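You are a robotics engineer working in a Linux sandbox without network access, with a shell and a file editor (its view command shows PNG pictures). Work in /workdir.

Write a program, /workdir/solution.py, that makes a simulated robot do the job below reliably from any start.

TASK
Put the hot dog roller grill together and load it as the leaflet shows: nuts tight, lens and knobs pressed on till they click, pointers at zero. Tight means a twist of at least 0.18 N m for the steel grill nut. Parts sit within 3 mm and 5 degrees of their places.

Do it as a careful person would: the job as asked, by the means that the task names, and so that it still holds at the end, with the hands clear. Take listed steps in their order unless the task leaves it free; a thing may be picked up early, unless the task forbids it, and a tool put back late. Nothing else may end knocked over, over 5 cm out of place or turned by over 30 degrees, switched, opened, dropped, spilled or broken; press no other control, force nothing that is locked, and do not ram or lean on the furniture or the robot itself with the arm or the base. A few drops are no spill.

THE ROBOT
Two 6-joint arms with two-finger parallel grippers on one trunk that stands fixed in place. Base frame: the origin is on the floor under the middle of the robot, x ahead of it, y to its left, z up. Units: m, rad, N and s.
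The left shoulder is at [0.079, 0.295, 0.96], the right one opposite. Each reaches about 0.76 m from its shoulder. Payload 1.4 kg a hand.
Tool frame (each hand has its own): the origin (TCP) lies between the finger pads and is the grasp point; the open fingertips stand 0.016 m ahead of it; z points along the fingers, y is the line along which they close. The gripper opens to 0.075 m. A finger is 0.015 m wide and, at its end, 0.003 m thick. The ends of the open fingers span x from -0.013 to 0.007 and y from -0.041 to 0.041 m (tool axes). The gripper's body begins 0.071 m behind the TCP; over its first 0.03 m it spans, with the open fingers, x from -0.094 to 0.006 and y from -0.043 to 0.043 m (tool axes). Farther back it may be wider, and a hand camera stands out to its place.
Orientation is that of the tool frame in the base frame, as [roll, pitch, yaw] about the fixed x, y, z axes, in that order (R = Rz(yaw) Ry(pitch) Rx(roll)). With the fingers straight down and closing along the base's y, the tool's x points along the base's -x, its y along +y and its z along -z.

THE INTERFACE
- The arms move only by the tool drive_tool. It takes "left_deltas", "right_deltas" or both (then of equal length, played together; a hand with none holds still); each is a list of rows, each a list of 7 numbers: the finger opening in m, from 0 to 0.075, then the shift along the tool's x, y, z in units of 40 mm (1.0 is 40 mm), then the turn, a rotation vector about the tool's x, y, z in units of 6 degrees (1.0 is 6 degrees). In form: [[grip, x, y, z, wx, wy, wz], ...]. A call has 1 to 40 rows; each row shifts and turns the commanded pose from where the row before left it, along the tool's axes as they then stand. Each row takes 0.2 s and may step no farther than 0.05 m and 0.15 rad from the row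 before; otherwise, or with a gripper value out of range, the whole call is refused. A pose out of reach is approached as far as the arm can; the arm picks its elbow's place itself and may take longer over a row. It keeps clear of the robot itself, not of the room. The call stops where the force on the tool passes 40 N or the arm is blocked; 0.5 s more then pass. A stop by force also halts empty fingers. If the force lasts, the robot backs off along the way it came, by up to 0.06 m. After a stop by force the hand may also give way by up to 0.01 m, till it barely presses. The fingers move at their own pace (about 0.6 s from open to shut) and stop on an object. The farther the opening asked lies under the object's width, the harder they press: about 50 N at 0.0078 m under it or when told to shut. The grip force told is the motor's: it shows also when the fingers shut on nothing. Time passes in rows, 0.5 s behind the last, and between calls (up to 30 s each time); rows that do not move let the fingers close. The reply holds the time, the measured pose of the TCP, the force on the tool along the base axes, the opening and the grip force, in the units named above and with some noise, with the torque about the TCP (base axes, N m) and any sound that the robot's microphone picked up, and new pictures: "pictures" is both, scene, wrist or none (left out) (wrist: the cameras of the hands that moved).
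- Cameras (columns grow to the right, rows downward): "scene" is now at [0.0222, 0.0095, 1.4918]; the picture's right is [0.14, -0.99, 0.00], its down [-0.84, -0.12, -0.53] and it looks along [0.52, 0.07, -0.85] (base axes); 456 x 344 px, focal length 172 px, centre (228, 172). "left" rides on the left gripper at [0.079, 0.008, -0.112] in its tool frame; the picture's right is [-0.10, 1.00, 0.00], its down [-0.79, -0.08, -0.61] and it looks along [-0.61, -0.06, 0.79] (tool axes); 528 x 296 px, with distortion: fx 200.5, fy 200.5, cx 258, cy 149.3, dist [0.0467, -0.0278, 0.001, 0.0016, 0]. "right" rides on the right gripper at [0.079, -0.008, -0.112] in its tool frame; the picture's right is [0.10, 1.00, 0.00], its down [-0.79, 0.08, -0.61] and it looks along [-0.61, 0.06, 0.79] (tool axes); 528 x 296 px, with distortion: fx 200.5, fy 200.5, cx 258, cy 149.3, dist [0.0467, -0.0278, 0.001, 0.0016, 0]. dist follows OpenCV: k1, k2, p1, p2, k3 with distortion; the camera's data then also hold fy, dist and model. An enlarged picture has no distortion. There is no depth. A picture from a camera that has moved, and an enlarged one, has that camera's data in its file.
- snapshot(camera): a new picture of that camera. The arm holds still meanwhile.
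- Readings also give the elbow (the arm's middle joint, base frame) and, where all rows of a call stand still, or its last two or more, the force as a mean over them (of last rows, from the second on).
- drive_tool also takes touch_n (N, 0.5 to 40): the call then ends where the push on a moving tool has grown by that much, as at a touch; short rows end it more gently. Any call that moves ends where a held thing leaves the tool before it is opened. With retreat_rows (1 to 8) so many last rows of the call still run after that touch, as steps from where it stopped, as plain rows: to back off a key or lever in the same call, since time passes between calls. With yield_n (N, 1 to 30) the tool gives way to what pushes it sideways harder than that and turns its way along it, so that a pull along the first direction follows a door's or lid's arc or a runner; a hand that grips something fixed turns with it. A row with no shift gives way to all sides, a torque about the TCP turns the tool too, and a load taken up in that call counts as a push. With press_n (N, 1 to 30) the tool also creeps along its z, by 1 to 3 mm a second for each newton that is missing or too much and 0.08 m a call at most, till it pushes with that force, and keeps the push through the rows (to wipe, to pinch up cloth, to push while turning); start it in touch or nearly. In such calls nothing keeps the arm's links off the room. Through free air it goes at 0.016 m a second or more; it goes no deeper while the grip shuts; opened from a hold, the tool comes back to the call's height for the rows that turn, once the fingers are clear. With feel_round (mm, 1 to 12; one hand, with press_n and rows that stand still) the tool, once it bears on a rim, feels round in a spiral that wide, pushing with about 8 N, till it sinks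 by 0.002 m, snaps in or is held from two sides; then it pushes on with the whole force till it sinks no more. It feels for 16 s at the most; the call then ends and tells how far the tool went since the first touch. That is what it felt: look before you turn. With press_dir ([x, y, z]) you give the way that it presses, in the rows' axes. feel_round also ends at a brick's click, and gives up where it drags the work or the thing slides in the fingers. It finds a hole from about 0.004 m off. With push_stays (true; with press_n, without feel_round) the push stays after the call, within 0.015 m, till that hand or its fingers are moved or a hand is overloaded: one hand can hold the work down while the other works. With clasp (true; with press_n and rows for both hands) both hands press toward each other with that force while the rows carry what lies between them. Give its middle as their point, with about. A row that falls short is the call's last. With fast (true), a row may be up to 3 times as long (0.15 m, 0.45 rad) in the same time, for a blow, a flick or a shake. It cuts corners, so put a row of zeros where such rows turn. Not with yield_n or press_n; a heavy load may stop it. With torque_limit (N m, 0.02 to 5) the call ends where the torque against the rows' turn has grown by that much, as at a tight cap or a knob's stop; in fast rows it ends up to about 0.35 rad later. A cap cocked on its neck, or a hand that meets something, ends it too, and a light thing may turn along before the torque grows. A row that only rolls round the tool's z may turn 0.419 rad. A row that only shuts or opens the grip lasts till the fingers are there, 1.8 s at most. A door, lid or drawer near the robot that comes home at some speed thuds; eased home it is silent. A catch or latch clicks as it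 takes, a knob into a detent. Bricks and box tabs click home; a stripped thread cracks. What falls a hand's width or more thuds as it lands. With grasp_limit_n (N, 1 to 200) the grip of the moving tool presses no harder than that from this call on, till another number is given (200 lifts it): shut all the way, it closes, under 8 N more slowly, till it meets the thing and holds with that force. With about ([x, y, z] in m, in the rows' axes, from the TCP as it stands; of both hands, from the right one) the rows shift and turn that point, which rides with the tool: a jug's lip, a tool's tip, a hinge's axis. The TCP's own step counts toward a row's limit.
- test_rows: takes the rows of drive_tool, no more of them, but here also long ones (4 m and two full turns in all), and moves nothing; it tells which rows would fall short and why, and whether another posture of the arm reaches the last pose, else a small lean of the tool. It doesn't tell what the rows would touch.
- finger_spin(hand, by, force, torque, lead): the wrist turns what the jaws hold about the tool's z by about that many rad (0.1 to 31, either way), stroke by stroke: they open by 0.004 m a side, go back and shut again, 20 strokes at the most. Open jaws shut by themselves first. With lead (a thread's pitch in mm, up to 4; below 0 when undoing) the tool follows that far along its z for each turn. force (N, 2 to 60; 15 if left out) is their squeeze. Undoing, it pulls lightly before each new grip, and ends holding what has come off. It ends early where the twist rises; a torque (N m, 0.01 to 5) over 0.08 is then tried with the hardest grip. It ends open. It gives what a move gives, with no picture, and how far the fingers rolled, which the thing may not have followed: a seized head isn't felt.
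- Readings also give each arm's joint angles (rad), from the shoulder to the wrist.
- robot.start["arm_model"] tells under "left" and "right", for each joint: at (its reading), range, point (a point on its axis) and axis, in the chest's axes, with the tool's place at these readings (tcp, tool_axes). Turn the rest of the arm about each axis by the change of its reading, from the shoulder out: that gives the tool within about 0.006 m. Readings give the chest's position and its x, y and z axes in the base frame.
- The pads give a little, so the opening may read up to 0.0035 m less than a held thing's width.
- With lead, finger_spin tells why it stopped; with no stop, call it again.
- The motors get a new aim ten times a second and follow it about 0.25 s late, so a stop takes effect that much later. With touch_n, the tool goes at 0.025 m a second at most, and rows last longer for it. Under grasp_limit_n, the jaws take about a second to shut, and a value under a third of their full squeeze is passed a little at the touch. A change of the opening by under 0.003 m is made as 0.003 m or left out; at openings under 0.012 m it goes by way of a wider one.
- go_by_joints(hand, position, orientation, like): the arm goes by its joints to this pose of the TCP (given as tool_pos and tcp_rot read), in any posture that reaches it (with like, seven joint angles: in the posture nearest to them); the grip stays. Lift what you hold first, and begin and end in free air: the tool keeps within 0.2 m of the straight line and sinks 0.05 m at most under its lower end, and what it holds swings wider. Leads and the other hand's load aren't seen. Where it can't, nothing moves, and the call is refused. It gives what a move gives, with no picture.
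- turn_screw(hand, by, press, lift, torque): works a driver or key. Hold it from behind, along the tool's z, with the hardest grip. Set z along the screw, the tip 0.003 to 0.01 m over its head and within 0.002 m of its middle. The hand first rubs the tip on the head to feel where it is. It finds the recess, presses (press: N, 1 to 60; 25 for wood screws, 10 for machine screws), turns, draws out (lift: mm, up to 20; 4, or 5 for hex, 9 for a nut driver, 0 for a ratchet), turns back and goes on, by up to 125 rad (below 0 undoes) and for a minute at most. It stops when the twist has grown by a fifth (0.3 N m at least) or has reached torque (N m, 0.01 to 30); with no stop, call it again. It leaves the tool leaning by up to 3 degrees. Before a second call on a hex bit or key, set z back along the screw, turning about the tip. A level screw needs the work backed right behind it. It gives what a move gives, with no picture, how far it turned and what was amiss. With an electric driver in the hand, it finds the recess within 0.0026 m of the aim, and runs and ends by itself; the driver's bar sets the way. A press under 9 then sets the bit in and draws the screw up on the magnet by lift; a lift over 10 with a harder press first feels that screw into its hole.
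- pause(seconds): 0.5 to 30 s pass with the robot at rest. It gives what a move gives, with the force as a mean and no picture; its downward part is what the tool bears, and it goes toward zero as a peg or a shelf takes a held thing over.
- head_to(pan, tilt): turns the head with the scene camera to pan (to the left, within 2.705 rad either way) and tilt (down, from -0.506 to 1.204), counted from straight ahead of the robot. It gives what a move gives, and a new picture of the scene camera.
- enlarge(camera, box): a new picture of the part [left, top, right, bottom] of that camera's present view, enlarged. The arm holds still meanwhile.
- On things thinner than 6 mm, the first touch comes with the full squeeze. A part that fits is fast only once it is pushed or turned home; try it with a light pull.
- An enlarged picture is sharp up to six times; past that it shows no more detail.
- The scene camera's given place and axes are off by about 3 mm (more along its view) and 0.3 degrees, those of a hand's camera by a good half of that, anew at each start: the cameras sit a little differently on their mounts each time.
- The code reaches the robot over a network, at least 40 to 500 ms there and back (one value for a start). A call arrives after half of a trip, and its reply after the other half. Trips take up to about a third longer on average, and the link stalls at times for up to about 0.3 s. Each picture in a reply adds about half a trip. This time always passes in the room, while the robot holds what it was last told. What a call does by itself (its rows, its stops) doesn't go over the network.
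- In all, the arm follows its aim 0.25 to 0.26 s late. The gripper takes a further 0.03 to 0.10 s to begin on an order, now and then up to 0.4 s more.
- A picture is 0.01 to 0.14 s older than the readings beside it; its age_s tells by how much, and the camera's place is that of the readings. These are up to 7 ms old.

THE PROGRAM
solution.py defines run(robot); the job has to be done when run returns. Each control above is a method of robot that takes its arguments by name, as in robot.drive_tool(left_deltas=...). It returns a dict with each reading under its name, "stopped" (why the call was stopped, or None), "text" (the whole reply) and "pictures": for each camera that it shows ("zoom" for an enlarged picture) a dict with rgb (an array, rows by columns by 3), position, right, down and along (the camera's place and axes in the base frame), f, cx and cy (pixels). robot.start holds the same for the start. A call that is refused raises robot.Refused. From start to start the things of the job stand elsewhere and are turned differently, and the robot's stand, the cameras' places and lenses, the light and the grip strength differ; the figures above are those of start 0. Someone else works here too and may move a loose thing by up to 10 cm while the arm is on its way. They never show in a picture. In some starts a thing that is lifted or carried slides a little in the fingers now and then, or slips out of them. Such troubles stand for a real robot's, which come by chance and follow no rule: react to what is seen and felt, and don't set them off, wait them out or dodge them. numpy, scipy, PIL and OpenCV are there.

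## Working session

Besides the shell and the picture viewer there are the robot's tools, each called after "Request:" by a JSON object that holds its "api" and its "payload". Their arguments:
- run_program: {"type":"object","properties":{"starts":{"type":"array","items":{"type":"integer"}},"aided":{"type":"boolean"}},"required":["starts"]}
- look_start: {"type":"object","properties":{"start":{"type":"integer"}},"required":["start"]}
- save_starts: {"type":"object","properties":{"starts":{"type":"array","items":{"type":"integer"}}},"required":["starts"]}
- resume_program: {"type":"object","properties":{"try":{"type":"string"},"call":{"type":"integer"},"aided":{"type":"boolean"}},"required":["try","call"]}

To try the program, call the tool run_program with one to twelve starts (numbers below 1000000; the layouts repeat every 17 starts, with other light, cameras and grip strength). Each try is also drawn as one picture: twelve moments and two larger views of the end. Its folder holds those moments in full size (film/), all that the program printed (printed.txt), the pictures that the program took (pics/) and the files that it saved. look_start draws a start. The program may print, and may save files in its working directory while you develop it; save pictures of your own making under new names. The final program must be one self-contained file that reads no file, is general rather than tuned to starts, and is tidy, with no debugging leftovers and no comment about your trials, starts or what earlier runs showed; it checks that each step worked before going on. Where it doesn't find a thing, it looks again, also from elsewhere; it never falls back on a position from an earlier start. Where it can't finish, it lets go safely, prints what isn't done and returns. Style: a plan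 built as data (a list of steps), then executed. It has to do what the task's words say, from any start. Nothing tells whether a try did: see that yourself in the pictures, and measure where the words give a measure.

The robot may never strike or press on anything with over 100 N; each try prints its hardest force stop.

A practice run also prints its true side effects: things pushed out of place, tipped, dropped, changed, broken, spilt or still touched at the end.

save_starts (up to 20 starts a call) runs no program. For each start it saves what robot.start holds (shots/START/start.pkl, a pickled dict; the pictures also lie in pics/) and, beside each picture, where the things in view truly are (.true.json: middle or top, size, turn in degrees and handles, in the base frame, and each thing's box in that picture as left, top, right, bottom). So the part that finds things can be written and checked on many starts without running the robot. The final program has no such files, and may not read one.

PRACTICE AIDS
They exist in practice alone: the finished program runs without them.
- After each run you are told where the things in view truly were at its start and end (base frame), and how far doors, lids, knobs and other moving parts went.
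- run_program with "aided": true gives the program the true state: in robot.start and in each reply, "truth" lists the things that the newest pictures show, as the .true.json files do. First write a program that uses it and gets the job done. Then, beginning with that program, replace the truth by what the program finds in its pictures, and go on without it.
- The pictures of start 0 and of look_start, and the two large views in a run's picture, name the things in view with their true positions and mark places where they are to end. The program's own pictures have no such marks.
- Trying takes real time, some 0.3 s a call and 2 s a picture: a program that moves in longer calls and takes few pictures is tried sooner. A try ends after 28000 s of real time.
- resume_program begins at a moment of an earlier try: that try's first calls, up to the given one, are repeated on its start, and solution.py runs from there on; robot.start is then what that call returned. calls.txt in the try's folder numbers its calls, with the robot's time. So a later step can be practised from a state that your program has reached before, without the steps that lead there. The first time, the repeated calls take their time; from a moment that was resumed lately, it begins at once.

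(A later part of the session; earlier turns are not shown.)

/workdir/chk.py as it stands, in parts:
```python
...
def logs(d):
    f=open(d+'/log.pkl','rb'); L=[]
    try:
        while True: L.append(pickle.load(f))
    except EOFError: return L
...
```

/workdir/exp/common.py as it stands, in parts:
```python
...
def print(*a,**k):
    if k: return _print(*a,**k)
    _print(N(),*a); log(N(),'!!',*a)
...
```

```bash
cd /workdir && awk '/^#233 >> pull/,/^#260 /' runs/019_start23/trace.txt | cut -c1-175; cat > t1.py <<'E'
from chk import *
import collections
keys=collections.Counter(); lines=collections.Counter()
import re
for d in glob.glob('runs/019_*'):
  for n,name,k,r in logs(d):
    keys.update(r.keys())
    for l in r.get('text','').split('\n'):
        lines[re.sub(r'[-\d.]+','#',l)[:150]]+=1
for l,c in lines.most_common(): print(c,l)
E
python3 t1.py
```

```text
#233 >> pull axle cover left cost 46.8 tilt 60 push 4 [217.1 300.5 0.6] yaw 82.7 way [-48 15 0] to [195.3 306.7 0.6] yaw 53.8
#234  swing l q [-3 74 53 -4 86 57] miss [2.4 -1.8 0.0 -0.1 -0.6 -0.2] t 460
#235 SEE l cover ok share 0.73 n 218 off [5.9 -1.9 -1.0 -0.1 0.4 0.2] sd [0.50 0.14 0.20 0.12 0.21 0.27] tool [-0.2 0.7 0.8 0.1 -0.1 0.0] 0.0s
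#236   mv l way [20 -17 -16] miss [-2.3 -3.4 -8.2 -0.2 1.1 -0.0] lead [0 0 0] F [-1.6 -0.9 0.8] M [0.04 -0.03 -0.03] w 0.0
#237   mv l way [-2 -3 -8] miss [-0.2 -1.8 0.0 0.2 0.1 -0.1] lead [-2 -2 -6] F [1.2 0.9 -0.1] M [0.00 0.02 0.00] w 0.0
#238   mv l way [7 -11 -11] miss [4.2 -0.4 11.7 0.4 -1.5 0.2] lead [-2 -2 -6] F [1.4 0.7 0.4] M [0.01 0.02 -0.01] w 0.0
#239   mv l way [4 -0 12] miss [-1.7 -0.8 -6.5 0.2 0.5 0.2] lead [1 -3 2] F [2.3 -0.7 -1.8] M [0.01 0.07 0.03] w 0.0
#240   mv l way [-17 4 -7] miss [-1.4 3.3 1.5 0.1 0.9 -0.3] lead [0 -3 -2] F [2.9 0.3 1.8] M [0.01 -0.03 -0.02] w 0.0 push [-0.0 -0.0 -4.0]
#241   mv l way [-18 9 2] miss [-0.6 3.9 1.4 0.1 0.4 -0.3] lead [-1 -2 -1] F [3.2 0.1 2.5] M [-0.03 -0.02 -0.02] w 0.0 push [-0.0 -0.0 -4.0]
#242   mv l way [-16 9 1] miss [-1.4 2.5 1.3 0.0 0.4 -0.2] lead [-1 0 -1] F [2.7 0.2 2.1] M [-0.04 -0.05 0.03] w 0.0 push [-0.0 -0.0 -4.0]
#243   mv l way [-1 2 1] miss [1.6 1.1 0.6 0.0 0.2 0.1] lead [-2 2 -0] F [-2.2 0.6 0.6] M [-0.01 -0.04 -0.02] w 0.0
#245   mv l way [4 -1 30] miss [1.6 -1.5 5.4 0.0 -0.0 -0.1] lead [0 0 0] F [2.7 0.4 -1.4] M [0.00 0.06 0.00] w 0.0
#245 >> find_again axle cover [195.3 306.7 0.6] yaw 53.8
#246  swing l q [-58 -17 115 79 89 -1] miss [-0.7 -4.0 2.4 -0.2 0.8 -0.0] t 485
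#247 << sight axle cover [200.6 304.9 0.5] yaw 68.9
#247 << pull [195.3 306.7 0.6] yaw 53.8
#247 >> pull axle cover left cost 13.8 tilt 45 push 4 [200.6 304.9 0.5] yaw 68.9 way [-95 30 0] to [139.1 303.5 0.6] yaw 18.8
#248  swing l q [-3 67 60 11 87 86] miss [2.7 -4.8 -1.4 -0.2 -0.4 -0.1] t 498
#249 SEE l cover ok share 0.75 n 124 off [2.6 -0.4 -0.4 0.2 -0.0 0.3] sd [0.75 0.27 0.69 0.31 0.26 0.32] tool [-0.1 0.0 0.4 -0.1 -0.0 0.0] 0.0s
#250   mv l way [22 -8 -19] miss [1.2 -4.3 -2.1 0.0 0.1 0.2] lead [0 0 0] F [-2.3 -0.1 0.4] M [0.02 -0.01 0.01] w 0.0
#251   mv l way [1 -4 -2] miss [-0.9 -1.1 -3.2 0.1 0.4 -0.1] lead [1 -3 -1] F [-0.3 -0.3 1.1] M [-0.02 -0.01 0.01] w 0.0
#252   mv l way [-1 -1 -3] miss [-0.1 -0.8 1.5 0.2 -0.0 -0.1] lead [0 -4 -4] F [-1.2 -1.2 1.3] M [0.00 0.00 -0.02] w 0.0
#253   mv l way [11 -1 -10] miss [-4.1 -1.8 -5.6 0.1 1.0 -0.1] lead [0 -4 -4] F [3.4 0.1 -0.9] M [0.01 0.04 -0.01] w 0.0
#254   mv l way [-4 -2 -6] miss [-1.6 -0.8 0.5 0.2 0.8 -0.2] lead [-3 -5 -8] F [-2.4 -0.2 1.9] M [0.03 -0.03 -0.03] w 0.0
#255   mv l way [-33 9 1] miss [3.1 5.8 12.9 -0.0 -0.2 0.4] lead [-3 -5 -8] F [3.0 -1.4 2.6] M [-0.02 -0.02 0.01] w 0.0 push [-0.0 -0.0 -4.0]
#256   mv l way [-29 16 13] miss [4.7 5.4 12.2 -0.2 -1.4 0.4] lead [-1 -2 -2] F [4.5 -1.2 1.4] M [-0.01 -0.03 0.00] w 0.0 push [-0.0 -0.0 -4.0]
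#257   mv l way [-27 15 12] miss [6.9 0.5 12.3 -0.3 -3.0 0.7] lead [1 1 4] F [1.9 -0.8 1.3] M [-0.01 -0.07 -0.01] w 0.0 push [-0.0 -0.0 -4.0]
#258   mv l way [7 1 12] miss [0.1 -2.3 -1.1 -0.2 -1.7 0.3] lead [5 1 10] F [0.0 -0.7 -0.7] M [0.00 0.04 0.04] w 0.0
#260   mv l way [4 -1 30] miss [3.3 -1.1 6.1 0.1 -0.2 0.0] lead [0 0 0] F [0.1 0.9 -0.6] M [-0.01 0.00 0.05] w 0.0
3172 t: #
3172 left_tool_pos: [#, #, #]
3172 left_tcp_rot: [#, #, #]
3172 left_contact_force: [#, #, #]
3172 left_moment: [#, #, #]
3172 left_gripper_width: #
3172 left_gripper_force: #
3172 left_joint angles: [#, #, #, #, #, #, #]
3172 left_elbow: [#, #, #]
3172 right_tool_pos: [#, #, #]
3172 right_tcp_rot: [#, #, #]
3172 right_contact_force: [#, #, #]
3172 right_moment: [#, #, #]
3172 right_gripper_width: #
3172 right_gripper_force: #
3172 right_joint angles: [#, #, #, #, #, #, #]
3172 right_elbow: [#, #, #]
3172 chest position: [#, #, #]
3172 chest axes: [[#, #, #], [#, #, #], [#, #, #]]
3172 head pan, tilt: [#, #]
2161 left joints allow a turn about the tool's z of: [#, #]
1000 right joints allow a turn about the tool's z of: [#, #]
773 # times; it has an f, cx and cy of its own
761 stops so far: #
209 left_mean force: [#, #, #]
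209 right_mean force: [#, #, #]
11 heard: snap
6 stopped in row # (left hand): the torque grew by the amount asked; the commanded pose is now the measured one
3 stopped in row # (right hand): the torque grew by the amount asked; the commanded pose is now the measured one
2 stopped in row # (left hand): the arm was blocked; the commanded pose is now the measured one
2 stopped in row # (right hand): the held thing left the tool; the commanded pose is now the measured one
1 heard: pop
1 heard: thud
```

```bash
cd /workdir && awk '/^#794 >> pick/,/^#825 /' runs/019_start19/trace.txt | cut -c1-185; grep -h ">> pull" -A1 runs/017_start6/trace.txt | cut -c1-150;  grep -h "<< sight" runs/017_start6/trace.txt | head -4
```

```text
#794 >> pick splash guard left cost 3.3 hold [-1 0 80] tilt 15 lean 1 [-58.7 0.3 47.7] yaw -89.8
#795  swing l q [1 20 94 57 81 -42] miss [0.5 2.0 -3.6 0.2 0.9 -1.2] t 1636
#796 SEE l guard ok share 0.93 n 140 off [-1.1 -0.8 -0.7 -0.1 0.5 -0.0] sd [1.24 1.16 1.07 0.89 0.99 0.09] tool [0.5 0.2 0.3 0.0 -0.1 0.0] 0.0s
#797   mv l way [0 1 -30] miss [-1.0 1.0 -6.2 0.2 0.9 -1.4] lead [0 0 0] F [-1.9 -0.1 0.1] M [0.01 0.04 0.03] w 10.9
#798   mv l way [-1 1 -26] miss [-0.9 0.9 -2.3 0.2 0.4 -1.0] lead [-1 1 -4] F [0.7 0.6 -0.2] M [0.00 0.00 0.01] w 10.9
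#799   mv l way [-1 1 -2] miss [0.2 0.5 0.3 0.0 0.2 -0.8] lead [-1 1 -6] F [1.0 0.0 0.5] M [-0.01 0.02 0.01] w 10.9
#800  jaws l 0.0 -> 5.1 f 51 moved [-0.4 -0.0 -1.6 -0.0 0.4 -0.5] F [-0.8 -1.1 0.8]
#801   mv l way [-0 -0 50] miss [0.9 0.6 -0.5 0.0 0.2 -1.2] lead [0 0 0] F [-0.5 0.1 -1.0] M [0.01 -0.02 -0.02] w 5.1
#802 SEE l guard ok share 0.83 n 144 off [0.3 0.3 0.4 0.3 -0.1 -0.3] sd [1.64 1.55 1.76 1.21 1.27 0.17] tool [0.0 0.0 0.0 0.0 -0.0 -0.0] 0.3s
#803  swing l q [1 21 93 59 81 -42] miss [1.8 2.4 0.2 -0.3 -0.1 -1.3] t 1648
#804 SEE l guard ok share 0.76 n 135 off [-0.0 -0.0 0.4 0.3 0.4 0.0] sd [2.18 2.07 2.05 1.30 1.34 0.14] tool [-0.0 -0.0 0.0 -0.0 0.0 0.0] 0.3s
#804 SEE l grill ok share 0.80 n 107 off [0.1 -1.0 0.1 -0.1 -0.0 0.0] sd [0.41 0.47 0.52 0.13 0.07 0.12] tool [-0.1 0.6 -0.2 0.1 0.0 -0.0] 0.1s
#805   mv l way [1 3 -15] miss [0.3 3.1 -5.1 -0.1 0.5 -1.3] lead [0 0 0] F [0.8 0.3 -0.2] M [-0.01 0.03 0.01] w 5.1
#806   mv l way [0 3 -11] miss [-0.7 0.1 -3.2 0.1 0.8 -0.9] lead [0 2 -4] F [0.7 -0.3 0.3] M [-0.03 0.01 -0.01] w 5.1
#807   mv l way [-1 0 -3] miss [0.2 -0.2 0.4 -0.0 0.2 -0.5] lead [-0 3 -6] F [0.3 -0.1 -0.4] M [0.01 0.02 -0.01] w 5.1
#808 SEE l guard ok share 0.74 n 135 off [-0.1 0.0 0.8 0.1 0.2 0.0] sd [2.58 2.52 2.14 1.34 1.34 0.14] tool [-0.0 -0.0 0.0 -0.0 0.0 0.0] 0.3s
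#808 SEE l grill ok share 0.90 n 92 off [-0.0 -0.7 -0.3 -0.1 0.0 -0.1] sd [0.37 0.43 0.42 0.13 0.07 0.11] tool [0.0 0.5 0.3 0.1 -0.0 0.1] 0.1s
#809   mv l way [-0 -1 -3] miss [-0.0 -0.4 -1.4 -0.1 0.1 -0.6] lead [-0 3 -6] F [-0.4 -0.6 -0.8] M [-0.02 0.02 0.00] w 5.1
#810   mv l way [-0 -0 -1] miss [-0.4 0.2 0.4 0.1 0.0 -0.1] lead [-0 2 -7] F [-0.1 0.2 0.3] M [0.02 -0.04 0.00] w 5.1
#811   mv l way [-0 0 -10] miss [-1.8 0.1 -4.3 0.2 0.3 -0.1] lead [-0 2 -7] F [0.3 0.5 2.0] M [-0.13 -0.08 -0.02] w 5.1 push [0.0 0.0 0.0]
#812   mv l way [-2 0 -7] miss [-2.7 0.9 -5.9 0.5 0.7 0.1] lead [-0 2 -7] F [-1.5 1.0 6.2] M [-0.32 -0.28 -0.02] w 5.1 push [-0.0 -0.0 -1.2]
#812 << lower False [-58.0 -3.7 71.2] yaw -90.1
#813   mv l way [-3 1 26] miss [1.3 0.3 6.8 0.3 -1.0 0.3] lead [-0 2 -7] F [-0.6 0.0 -1.0] M [-0.02 0.00 0.01] w 5.1
#814 SEE l guard ok share 0.64 n 136 off [-0.1 0.0 0.5 0.1 0.1 -0.0] sd [2.91 2.92 2.11 1.35 1.31 0.15] tool [-0.0 -0.0 -0.0 -0.0 0.0 0.0] 0.3s
#814 SEE l grill ok share 0.83 n 109 off [0.2 -0.1 0.0 -0.0 -0.0 0.1] sd [0.38 0.45 0.45 0.13 0.07 0.10] tool [-0.2 0.1 -0.0 0.0 0.0 -0.1] 0.1s
#815   mv l way [1 0 -5] miss [0.3 0.7 2.5 0.3 -0.4 0.3] lead [-0 2 -7] F [1.4 0.2 -0.7] M [0.03 0.00 0.01] w 5.1
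#816   mv l way [0 1 -4] miss [-0.2 -0.3 1.2 -0.0 -0.1 0.2] lead [-0 3 -5] F [1.6 0.5 -0.7] M [-0.02 0.03 0.02] w 5.1
#817 SEE l guard ok share 0.60 n 135 off [-0.1 0.0 0.3 0.1 0.1 -0.0] sd [3.24 3.23 2.13 1.35 1.31 0.13] tool [-0.0 -0.0 -0.0 -0.0 0.0 0.0] 0.3s
#817 SEE l grill ok share 0.86 n 95 off [-0.2 -0.3 -0.3 -0.0 0.0 0.0] sd [0.37 0.43 0.40 0.13 0.07 0.10] tool [0.1 0.2 0.2 0.0 -0.0 0.0] 0.1s
#818   mv l way [-0 -0 -1] miss [-0.7 -0.1 0.2 0.0 0.0 0.0] lead [-0 3 -5] F [-1.5 -0.7 -0.5] M [0.00 0.00 0.03] w 5.1
#819   mv l way [-1 -0 0] miss [-0.7 -0.4 0.1 -0.1 0.0 -0.1] lead [-1 3 -5] F [1.0 -0.1 0.0] M [0.00 0.00 0.00] w 5.1
#820   mv l way [-1 -0 0] miss [-0.5 -0.5 0.6 -0.1 0.0 -0.1] lead [-1 2 -5] F [0.9 0.5 -1.2] M [0.03 0.01 0.03] w 5.1
#821   mv l way [-1 -1 1] miss [-0.3 -0.5 0.5 -0.1 0.0 -0.1] lead [-1 2 -5] F [1.1 0.0 -2.2] M [0.03 0.02 -0.03] w 5.1
#822   mv l way [-0 -1 -10] miss [-1.0 -0.4 -4.7 -0.1 0.4 0.0] lead [-1 2 -5] F [-0.4 -0.1 2.6] M [-0.15 -0.15 -0.03] w 5.1 push [0.0 0.0 0.0]
#823   mv l way [-1 -0 -7] miss [-1.6 0.1 -6.8 0.1 0.6 -0.0] lead [-1 2 -5] F [-0.8 1.0 3.5] M [-0.18 -0.18 -0.04] w 5.1 push [-0.0 -0.0 -1.2]
#824   mv l way [-2 0 -7] miss [-1.5 0.2 -6.7 0.1 0.8 -0.0] lead [-1 2 -5] F [-1.1 1.1 5.3] M [-0.28 -0.30 -0.04] w 5.1 push [-0.0 -0.0 -2.4]
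#824 << lower False [-57.9 -2.0 72.3] yaw -90.0
#825   mv l way [-1 0 25] miss [1.5 0.3 4.3 0.1 -0.3 0.3] lead [-1 2 -5] F [0.4 -0.2 -0.7] M [0.01 -0.03 -0.02] w 5.1
#184 >> pull axle cover left cost 0.5 tilt 35 push 0 [109.0 324.5 0.3] yaw 88.0 way [-58 2 -0] to [89.8 328.4 0.3] yaw 60.1
#185  swing l q [-3 62 63 23 87 86] miss [4.3 0.1 -2.2 -0.1 -0.4 -0.1] t 336
--
#224 >> pull axle cover left cost 38.6 tilt 60 push 4 [217.3 300.4 0.5] yaw 82.8 way [-48 14 0] to [180.0 310.7 0.5] yaw 58.3
#225  swing l q [-5 75 51 -3 85 57] miss [2.5 0.2 -2.8 0.1 -0.3 -0.1] t 408
--
#238 >> pull axle cover left cost 5.5 tilt 45 push 4 [189.8 306.9 0.5] yaw 65.3 way [-68 18 0] to [133.5 316.5 0.5] yaw 34.0
#239  swing l q [-5 66 62 10 87 86] miss [2.4 -5.2 -2.0 -0.3 -0.1 -0.4] t 442
--
#252 >> pull axle cover left cost 5.4 tilt 45 push 4 [188.1 306.8 0.4] yaw 65.2 way [-68 18 0] to [131.8 316.4 0.5] yaw 33.9
#253  swing l q [-5 65 63 9 87 87] miss [3.1 -0.8 -1.9 -0.4 -0.1 -0.3] t 477
--
#266 >> pull axle cover left cost 5.3 tilt 40 push 4 [186.7 306.7 0.5] yaw 65.1 way [-67 21 0] to [145.1 305.7 0.5] yaw 28.4
#267  swing l q [-3 66 58 19 87 86] miss [1.9 -1.0 -1.5 -0.2 -0.2 -0.1] t 511
```

```bash
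cd /workdir && awk '/STEP wiener 1/,0' runs/019_start24/trace.txt | grep -E ">>|<<|!!|STOP|HEARD|jaws|SEE . wiener|STEP" | cut -c1-170 | head -64
```

```text
#710 == STEP wiener 1 t 1402 cpu 86
#710 >> pick wiener right cost 6.3 hold [-20 0 12] tilt 40 lean 0 [-125.1 -184.5 15.7] yaw 0.2
#712 SEE r wiener ok share 0.94 n 113 off [-2.5 -1.0 -0.5 -0.1 0.3 -0.1] sd [1.39 0.06 0.33 0.37 0.27 0.07] tool [0.9 0.3 0.5 0.1 -0.2 -0.0] 0.0s
#717  jaws r 0.0 -> 18.0 f 21 moved [0.4 -0.3 0.2 -0.0 -0.1 -0.3] F [0.1 -0.8 0.6]
#719 SEE r wiener ok share 0.63 n 88 off [2.7 0.2 -1.3 0.0 -0.3 0.2] sd [0.40 0.10 0.18 1.50 0.14 0.10] tool [0.0 0.0 -0.0 0.0 -0.0 0.0] 0.3s
#721 SEE r wiener ok share 0.69 n 53 off [-0.0 1.0 0.1 -1.0 0.0 -0.4] sd [0.15 0.59 0.32 0.26 1.48 0.13] tool [0.0 -0.0 -0.0 0.0 0.0 -0.0] 0.3s
#724 SEE r wiener ok share 0.50 n 57 off [0.6 -0.0 -1.3 -1.4 -0.1 -0.7] sd [0.13 0.77 0.32 0.24 1.41 0.12] tool [0.0 0.0 -0.0 -0.0 -0.0 0.0] 0.3s
#726 SEE r wiener ok share 0.94 n 32 off [-1.6 -2.4 -2.3 -0.2 0.4 0.0] sd [0.63 0.53 0.73 0.45 1.47 0.42] tool [-1.1 0.1 -1.9 -0.0 0.3 -0.0] 0.0s
#732 << lower True [68.2 -1.9 97.5] yaw 90.1
#734  jaws r 32.0 -> 31.6 f 0 moved [-0.1 0.0 -0.2 -0.1 -0.1 0.3] F [0.1 -0.4 -0.2]
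#737 << check wiener share 0.84 n 123 off [-0.2 -1.3 -0.8 -0.1 0.0 0.0] sd [0.10 0.35 0.25 0.19 1.50 0.09]
#737 == STEP wiener 2 t 1445 cpu 89
#737 >> pick wiener right cost 4.9 hold [-20 0 12] tilt 40 lean 0 [-124.7 -234.9 15.7] yaw 0.2
#739 SEE r wiener ok share 0.95 n 112 off [-2.2 -2.0 -0.6 -0.1 0.3 -0.1] sd [1.38 0.06 0.33 0.37 0.27 0.08] tool [0.9 0.4 0.6 0.1 -0.2 0.0] 0.0s
#745  jaws r 0.0 -> 19.0 f 3 moved [0.1 0.2 0.2 0.1 -0.1 -0.1] F [-0.4 0.0 0.5]
#747 SEE r wiener ok share 0.68 n 88 off [2.2 0.2 -0.6 0.0 -0.1 0.5] sd [0.36 0.09 0.17 1.50 0.13 0.09] tool [0.0 0.0 -0.0 -0.0 -0.0 0.0] 0.3s
#749 SEE r wiener ok share 0.79 n 52 off [-0.0 -0.4 0.1 -0.0 0.0 0.0] sd [0.12 0.60 0.32 0.27 1.50 0.11] tool [0.0 -0.0 0.0 -0.0 -0.0 0.0] 0.2s
#752 SEE r wiener ok share 0.66 n 60 off [-0.0 -0.5 0.2 -0.3 0.0 -0.1] sd [0.10 0.62 0.28 0.21 1.50 0.09] tool [0.0 -0.0 0.0 -0.0 -0.0 0.0] 0.3s
#753 SEE r wiener ok share 0.81 n 34 off [-1.3 1.2 -1.4 -0.1 0.1 0.2] sd [0.54 0.54 0.62 0.44 1.56 0.40] tool [-0.5 0.7 -0.6 0.0 0.1 0.1] 0.0s
#759 << lower True [40.4 -0.6 97.8] yaw 89.9
#761  jaws r 32.0 -> 32.1 f 0 moved [2.3 0.7 2.4 0.1 -0.6 0.1] F [1.6 0.0 0.1]
#764 << check wiener share 0.83 n 114 off [-0.4 -1.0 -0.7 -0.5 0.0 -0.0] sd [0.10 0.54 0.30 0.24 1.50 0.10]
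#764 == STEP wiener 3 t 1486 cpu 92
#764 >> pick wiener right cost 3.9 hold [-17 0 12] tilt 30 lean 0 [-124.4 -288.0 15.7] yaw -0.1
#766 SEE r wiener ok share 0.88 n 116 off [2.8 -0.1 -1.0 -0.0 0.0 0.6] sd [0.49 0.08 0.37 0.38 0.22 0.09] tool [0.0 0.0 0.8 0.0 -0.1 -0.0] 0.0s
#770  jaws r 0.0 -> 24.8 f 7 moved [-0.4 0.3 -1.5 0.2 0.0 -0.4] F [0.0 -0.7 -0.1]
#770 !! wiener 3: the fingers missed the wiener
#770 >> recover {'keep_hold': True}
#771 STOPPED stopped in row 4 (right hand): the held thing left the tool; the commanded pose is now the measured one
#772  jaws r 32.8 -> 32.8 f 0 moved [0.1 -0.3 0.2 -0.1 -0.0 -0.1] F [0.6 0.4 0.3]
#774 >> find_again wiener [-121.5 -288.1 15.5] yaw 0.5
#776 << sight wiener [-124.2 -286.4 15.7] yaw 1.0
#776 >> pick wiener right cost 3.8 hold [-16 0 12] tilt 25 lean 0 [-124.2 -286.4 15.7] yaw 1.0
#778 SEE r wiener ok share 0.90 n 115 off [1.4 -1.2 -1.0 -0.0 0.1 -0.1] sd [0.48 0.08 0.41 0.38 0.25 0.09] tool [0.4 0.2 0.8 0.0 -0.1 0.0] 0.0s
#781  jaws r 0.0 -> 18.4 f 9 moved [-0.8 -0.1 -1.2 -0.2 0.3 -0.1] F [-0.2 0.1 -0.3]
#783 SEE r wiener ok share 0.81 n 85 off [0.1 0.0 0.2 0.0 -0.9 -0.6] sd [0.36 0.12 0.35 1.50 0.25 0.13] tool [-0.0 0.0 0.0 0.0 -0.0 -0.0] 0.3s
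#784 STOPPED stopped in row 10 (right hand): the held thing left the tool; the commanded pose is now the measured one
#784 HEARD thud
#784 !! wiener 3: stopped in row 10 (right hand): the held thing left the tool; the commanded pose is now the measured one
#784 >> recover {'keep_hold': False}
#786 >> find_again wiener [-73.9 -232.7 151.6] yaw 23.4
#788 << sight wiener [-96.2 -262.3 9.6] yaw 5.1
#788 >> pick wiener right cost 3.9 hold [-16 0 12] tilt 25 lean 0 [-124.2 -335.2 15.7] yaw -0.0
#790 SEE r wiener ok share 0.92 n 116 off [1.3 -0.8 -0.6 -0.0 0.2 0.3] sd [0.48 0.07 0.39 0.39 0.24 0.09] tool [0.2 0.1 0.5 0.0 -0.1 0.0] 0.0s
#794  jaws r 0.0 -> 24.8 f 7 moved [0.1 -1.1 -0.1 -0.6 -0.0 0.1] F [0.3 0.1 0.3]
#794 !! wiener 3: the fingers missed the wiener
#794 >> recover {'keep_hold': True}
#796  jaws r 32.8 -> 32.8 f 0 moved [0.0 0.0 -0.0 0.0 0.0 0.0] F [0.8 -0.1 -0.1]
#798 >> find_again wiener [-122.6 -335.8 15.6] yaw 0.3
#800 << sight wiener [-123.9 -333.5 15.7] yaw 0.2
#800 >> pick wiener right cost 3.9 hold [-16 0 12] tilt 25 lean 0 [-123.9 -333.5 15.7] yaw 0.2
#802 SEE r wiener ok share 0.92 n 115 off [0.7 -1.7 -0.4 -0.0 0.2 0.3] sd [0.53 0.07 0.39 0.39 0.24 0.09] tool [0.3 0.2 0.3 0.0 -0.1 0.0] 0.0s
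#805  jaws r 0.0 -> 24.8 f 6 moved [-1.0 -0.3 -1.6 -0.2 0.4 0.0] F [-0.1 0.3 0.2]
#805 !! wiener 3: the fingers missed the wiener
#805 >> recover {'keep_hold': False}
#807  jaws r 32.8 -> 32.8 f 0 moved [-0.0 -0.0 -0.0 -0.0 0.0 -0.0] F [0.3 0.0 0.2]
#809 >> find_again wiener [-122.8 -335.0 15.6] yaw 0.5
#811 << sight wiener [-114.6 -333.1 15.7] yaw 0.1
#811 >> pick wiener right cost 3.8 hold [-17 0 12] tilt 30 lean 0 [-114.6 -333.1 15.7] yaw 0.1
#813 SEE r wiener ok share 0.82 n 114 off [-0.9 -1.3 0.2 -0.0 0.1 0.3] sd [2.37 0.08 0.54 0.39 0.36 0.09] tool [0.1 0.2 -0.1 0.0 -0.0 0.0] 0.0s
#817  jaws r 0.0 -> 24.8 f 5 moved [-0.9 0.9 -1.8 0.2 0.3 0.3] F [-0.4 0.4 0.5]
#817 !! wiener 3: the fingers missed the wiener
#817 >> recover {'keep_hold': True}
#819  jaws r 32.8 -> 33.0 f 0 moved [0.1 -0.3 0.2 -0.1 -0.0 -0.1] F [0.0 0.5 0.3]
```

```bash
cd /workdir && cat > t1.py <<'E'
from chk import *
for d in ('runs/019_start17','runs/019_start19','runs/019_start24'):
    L=logs(d)
    for i,(n,name,k,r) in enumerate(L):
        if k.get('grasp_limit_n')==4:
            h='left' if 'left_deltas' in k else 'right'
            print(d[-2:],n,f"dt {r['t']-L[i-1][3]['t']:.1f}",' '.join(f"{x[3][h+'_gripper_width']*1e3:.1f}/{x[3][h+'_gripper_force']:.0f}" for x in L[i-1:i+12] if h+'_gripper_width' in x[3]))
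E
python3 t1.py; ls runs/019_start24 | grep -v "^o_\|^chk_\|^state"; cat runs/019_start24/printed.txt | tail -5
```

```text
17 749 dt 1.9 30.2/0 18.7/6 18.7/7 18.7/6 18.7/6 18.7/7 18.7/7 18.7/6
17 776 dt 2.2 31.7/0 25.0/6 25.0/6 32.9/0 32.9/0 32.9/0 32.9/0 32.9/0 32.9/0 25.0/6
17 787 dt 2.3 32.9/0 25.0/6 25.0/5 32.9/0 32.9/0 32.9/0 32.9/0 32.9/0 32.9/0 25.0/6
17 798 dt 1.5 32.9/0 25.0/6 25.0/5 32.9/0 32.9/0 32.9/0 32.9/0 32.9/0 32.9/0 25.0/6
17 809 dt 2.3 32.9/0 25.0/6 25.0/5 32.9/0 32.9/0 32.9/0 32.9/0 32.9/0 32.9/0 32.9/0
17 821 dt 1.8 32.9/0 25.0/5 25.0/5 32.9/0 32.9/0 32.9/0 32.9/0 32.9/0 32.9/0 25.0/6
17 832 dt 2.2 32.9/0 25.0/6 25.0/6 32.9/0 32.9/0 32.9/0 32.9/0 32.9/0
24 717 dt 2.4 33.0/0 18.0/21 18.5/7 18.5/7 18.5/7 18.5/8 18.5/8 18.5/7
24 745 dt 1.8 31.6/0 19.0/3 19.0/3 19.0/3 19.0/3 19.0/3 19.0/3 19.0/2 19.0/3
24 770 dt 2.2 32.1/0 24.8/7 18.9/6 32.8/0 32.8/0 32.8/0 32.8/0 32.8/0 32.8/0 18.4/9
24 781 dt 2.1 32.8/0 18.4/9 18.4/8 0.0/0 0.0/0 0.0/0 32.0/0 32.0/0 32.0/0
24 794 dt 2.2 32.0/0 24.8/7 24.8/7 32.8/0 32.8/0 32.8/0 32.8/0 32.8/0 32.8/0 24.8/6
24 805 dt 2.2 32.8/0 24.8/6 24.8/6 32.8/0 32.8/0 32.8/0 32.8/0 32.8/0 32.8/0 32.8/0
24 817 dt 1.6 32.8/0 24.8/5 24.8/4 33.0/0 33.0/0 33.0/0 33.0/0 33.0/0 33.0/0 18.5/7
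24 828 dt 2.6 33.0/0 18.5/7 18.5/7 18.5/7 18.5/7 18.5/7 18.5/7 18.5/8
calls.txt
film
film.png
first.pkl
log.pkl
pics
printed.txt
solution.py
trace.txt
z_0857_end.jpg
#850 wiener 4: no hand gets hold of the wiener
#851 wiener 4: no hand gets hold of the wiener
#852 wiener 4: no hand gets hold of the wiener
#853 GAVE UP wiener 4 it went wrong too often
#857 END t 1652 cpu 106
```

```bash
cd /workdir && grep -n -B4 -A2 "held thing left" runs/015_start3/trace.txt | cut -c1-150; grep -B2 "held thing left" runs/017_start6/trace.txt | grep -v "^--" | cut -c1-130 | head -30; echo; grep -h "SEE . \(roller\|cover\|pan\|nut\|knob\|lens\|guard\|wiener\) ok" runs/01[5-9]*/trace.txt | awk '{for(i=1;i<=NF;i++) if($i=="off"){a=$(i+1);b=$(i+2);c=$(i+3);d=$(i+4);e=$(i+5);f=$(i+6)}; gsub(/[\[\]]/,"",a); gsub(/[\[\]]/,"",f); if(sqrt(a*a+b*b+c*c)>7 || sqrt(d*d+e*e+f*f)>4) print}' | cut -c1-100 | head -40
```

```text
90-#95   mv l way [5 5 -20] miss [-0.7 0.9 -1.1 0.2 0.4 0.1] lead [0 0 0] F [-1.1 -0.7 0.2] M [-0.02 0.01 0.02] w 35.8
91-#96   mv l way [5 1 -22] miss [2.3 -0.8 0.7 -0.1 -0.4 0.0] lead [-1 1 -1] F [-1.3 0.2 0.9] M [-0.01 0.04 -0.01] w 35.8
92-#97   mv l way [2 -1 1] miss [-1.0 -0.8 0.6 -0.1 -0.1 -0.1] lead [1 0 -0] F [0.5 0.3 0.1] M [0.02 0.05 0.01] w 35.8
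93-#98  jaws l 0.0 -> 21.0 f 50 moved [0.1 -0.5 -0.0 -0.2 0.0 0.0] F [0.8 0.4 0.5]
94:#99 STOPPED stopped in row 5 (left hand): the held thing left the tool; the commanded pose is now the measured one
#483   mv l way [-0 -2 -2] miss [-0.6 -0.7 -1.0 -0.3 0.4 -0.3] lead [-0 -1 -1] F [-3.1 1.6 -0.5] M [-0.01 0.00 0.00] w 49.7
#484  jaws l 0.0 -> 29.3 f 14 moved [-0.3 -0.3 -2.3 -0.1 0.1 0.0] F [-1.7 0.8 -0.2]
#485 STOPPED stopped in row 22 (left hand): the held thing left the tool; the commanded pose is now the measured one
#610   mv l way [-2 1 -2] miss [-0.2 0.5 -0.7 -0.0 0.2 -0.1] lead [-2 1 -4] F [-0.1 0.3 -0.6] M [-0.04 0.00 0.00] w 50.3
#611  jaws l 0.0 -> 29.1 f 14 moved [-1.1 -0.1 -3.6 0.0 0.6 0.1] F [-0.5 0.0 0.5]
#612 STOPPED stopped in row 20 (left hand): the held thing left the tool; the commanded pose is now the measured one
#619   mv l way [-1 -1 -2] miss [0.7 0.8 1.3 0.0 0.1 0.1] lead [-2 -1 -4] F [-1.6 0.2 0.0] M [0.02 0.03 0.00] w 49.6
#620  jaws l 0.0 -> 29.1 f 15 moved [-0.4 0.2 -4.6 0.1 0.3 0.3] F [0.6 -0.8 0.6]
#621 STOPPED stopped in row 22 (left hand): the held thing left the tool; the commanded pose is now the measured one
#1015   mv r way [-1 -0 3] miss [-1.9 -0.3 -0.4 -0.5 -0.3 -0.0] lead [-2 0 4] F [0.4 0.8 -0.4] M [0.03 -0.05 -0.01] w 50.3
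#1016  jaws r 0.0 -> 29.3 f 8 moved [-1.7 -0.4 4.6 -0.0 -0.1 0.1] F [-0.7 -0.1 0.1]
#1017 STOPPED stopped in row 17 (right hand): the held thing left the tool; the commanded pose is now the measured one
#1072   mv r way [-0 1 5] miss [0.7 0.9 4.1 0.1 -0.6 0.2] lead [-2 0 1] F [-3.2 -0.5 -0.7] M [-0.01 -0.02 -0.03] w 50.3
#1073  jaws r 0.0 -> 28.7 f 12 moved [0.6 0.3 5.3 0.1 -0.3 0.1] F [-0.1 -1.1 0.8]
#1074 STOPPED stopped in row 21 (right hand): the held thing left the tool; the commanded pose is now the measured one
#1129  jaws r 0.0 -> 29.1 f 14 moved [-0.9 0.9 -3.7 0.2 0.7 0.1] F [2.5 0.6 0.5]
#1130   fo r 22 miss [9.8 -2.5 2.0 -0.1 -2.2 -1.1] F [-1.4 1.6 3.4] M [-0.06 -0.04 0.01] w 25.1 f 7
#1131 STOPPED stopped in row 4 (right hand): the held thing left the tool; the commanded pose is now the measured one
#1205   mv r way [1 2 6] miss [0.7 1.0 5.1 0.0 -0.4 -0.1] lead [-2 1 1] F [-2.5 -1.0 -0.3] M [0.01 -0.06 -0.06] w 49.6
#1206  jaws r 0.0 -> 29.3 f 11 moved [0.3 0.5 3.8 0.2 -0.3 0.0] F [0.6 0.3 0.7]
#1207 STOPPED stopped in row 22 (right hand): the held thing left the tool; the commanded pose is now the measured one
#1207 >> recover 
#1208 STOPPED stopped in row 1 (right hand): the held thing left the tool; the commanded pose is now the measured one

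#55 SEE l lens ok share 0.53 n 41 off [7.3 -5.2 2.5 -0.3 -0.4 0.0] sd [0.88 0.40 0.95 0.36 0.36 0.21
#99 SEE r knob ok share 0.70 n 228 off [-3.0 0.5 1.0 0.3 0.1 5.7] sd [0.07 0.22 0.27 0.22 0.21 0.68]
#25 SEE l pan ok share 0.63 n 151 off [10.2 1.9 7.3 -0.1 -0.9 0.4] sd [0.32 0.79 0.75 0.38 0.25 0.22
#197 SEE l roller ok share 0.42 n 143 off [5.6 4.7 0.2 0.1 -0.1 -0.0] sd [0.46 0.49 1.11 0.39 0.39 0
#24 SEE r pan ok share 0.74 n 248 off [6.4 -6.3 -4.0 -0.2 0.1 0.2] sd [0.86 0.20 0.22 0.18 0.16 0.12
#124 SEE r pan ok share 0.51 n 159 off [1.0 -1.5 -1.6 -5.8 -4.6 1.0] sd [0.20 0.31 0.31 0.18 0.13 0.
#209 SEE r pan ok share 0.38 n 296 off [0.0 -0.0 6.5 -7.2 0.0 -0.0] sd [0.07 0.28 0.13 0.10 0.08 0.0
#407 SEE l roller ok share 0.44 n 120 off [-1.5 -0.8 2.0 -3.3 -0.1 -2.4] sd [0.42 0.38 0.59 0.42 0.6
#24 SEE r pan ok share 0.70 n 310 off [3.1 -6.3 -1.6 -0.5 0.3 0.1] sd [0.26 0.15 0.21 0.08 0.12 0.09
#26 SEE l pan ok share 0.63 n 219 off [5.4 2.3 7.6 -0.1 -0.8 0.6] sd [0.93 0.26 0.50 0.18 0.16 0.20]
#169 SEE l roller ok share 0.62 n 141 off [4.9 6.8 0.5 0.2 -0.1 0.0] sd [0.17 0.16 0.55 0.35 0.36 0.
#219 SEE l roller ok share 0.68 n 120 off [-7.4 -5.6 -0.2 -0.1 0.3 0.0] sd [0.16 0.14 0.56 0.34 0.39
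```

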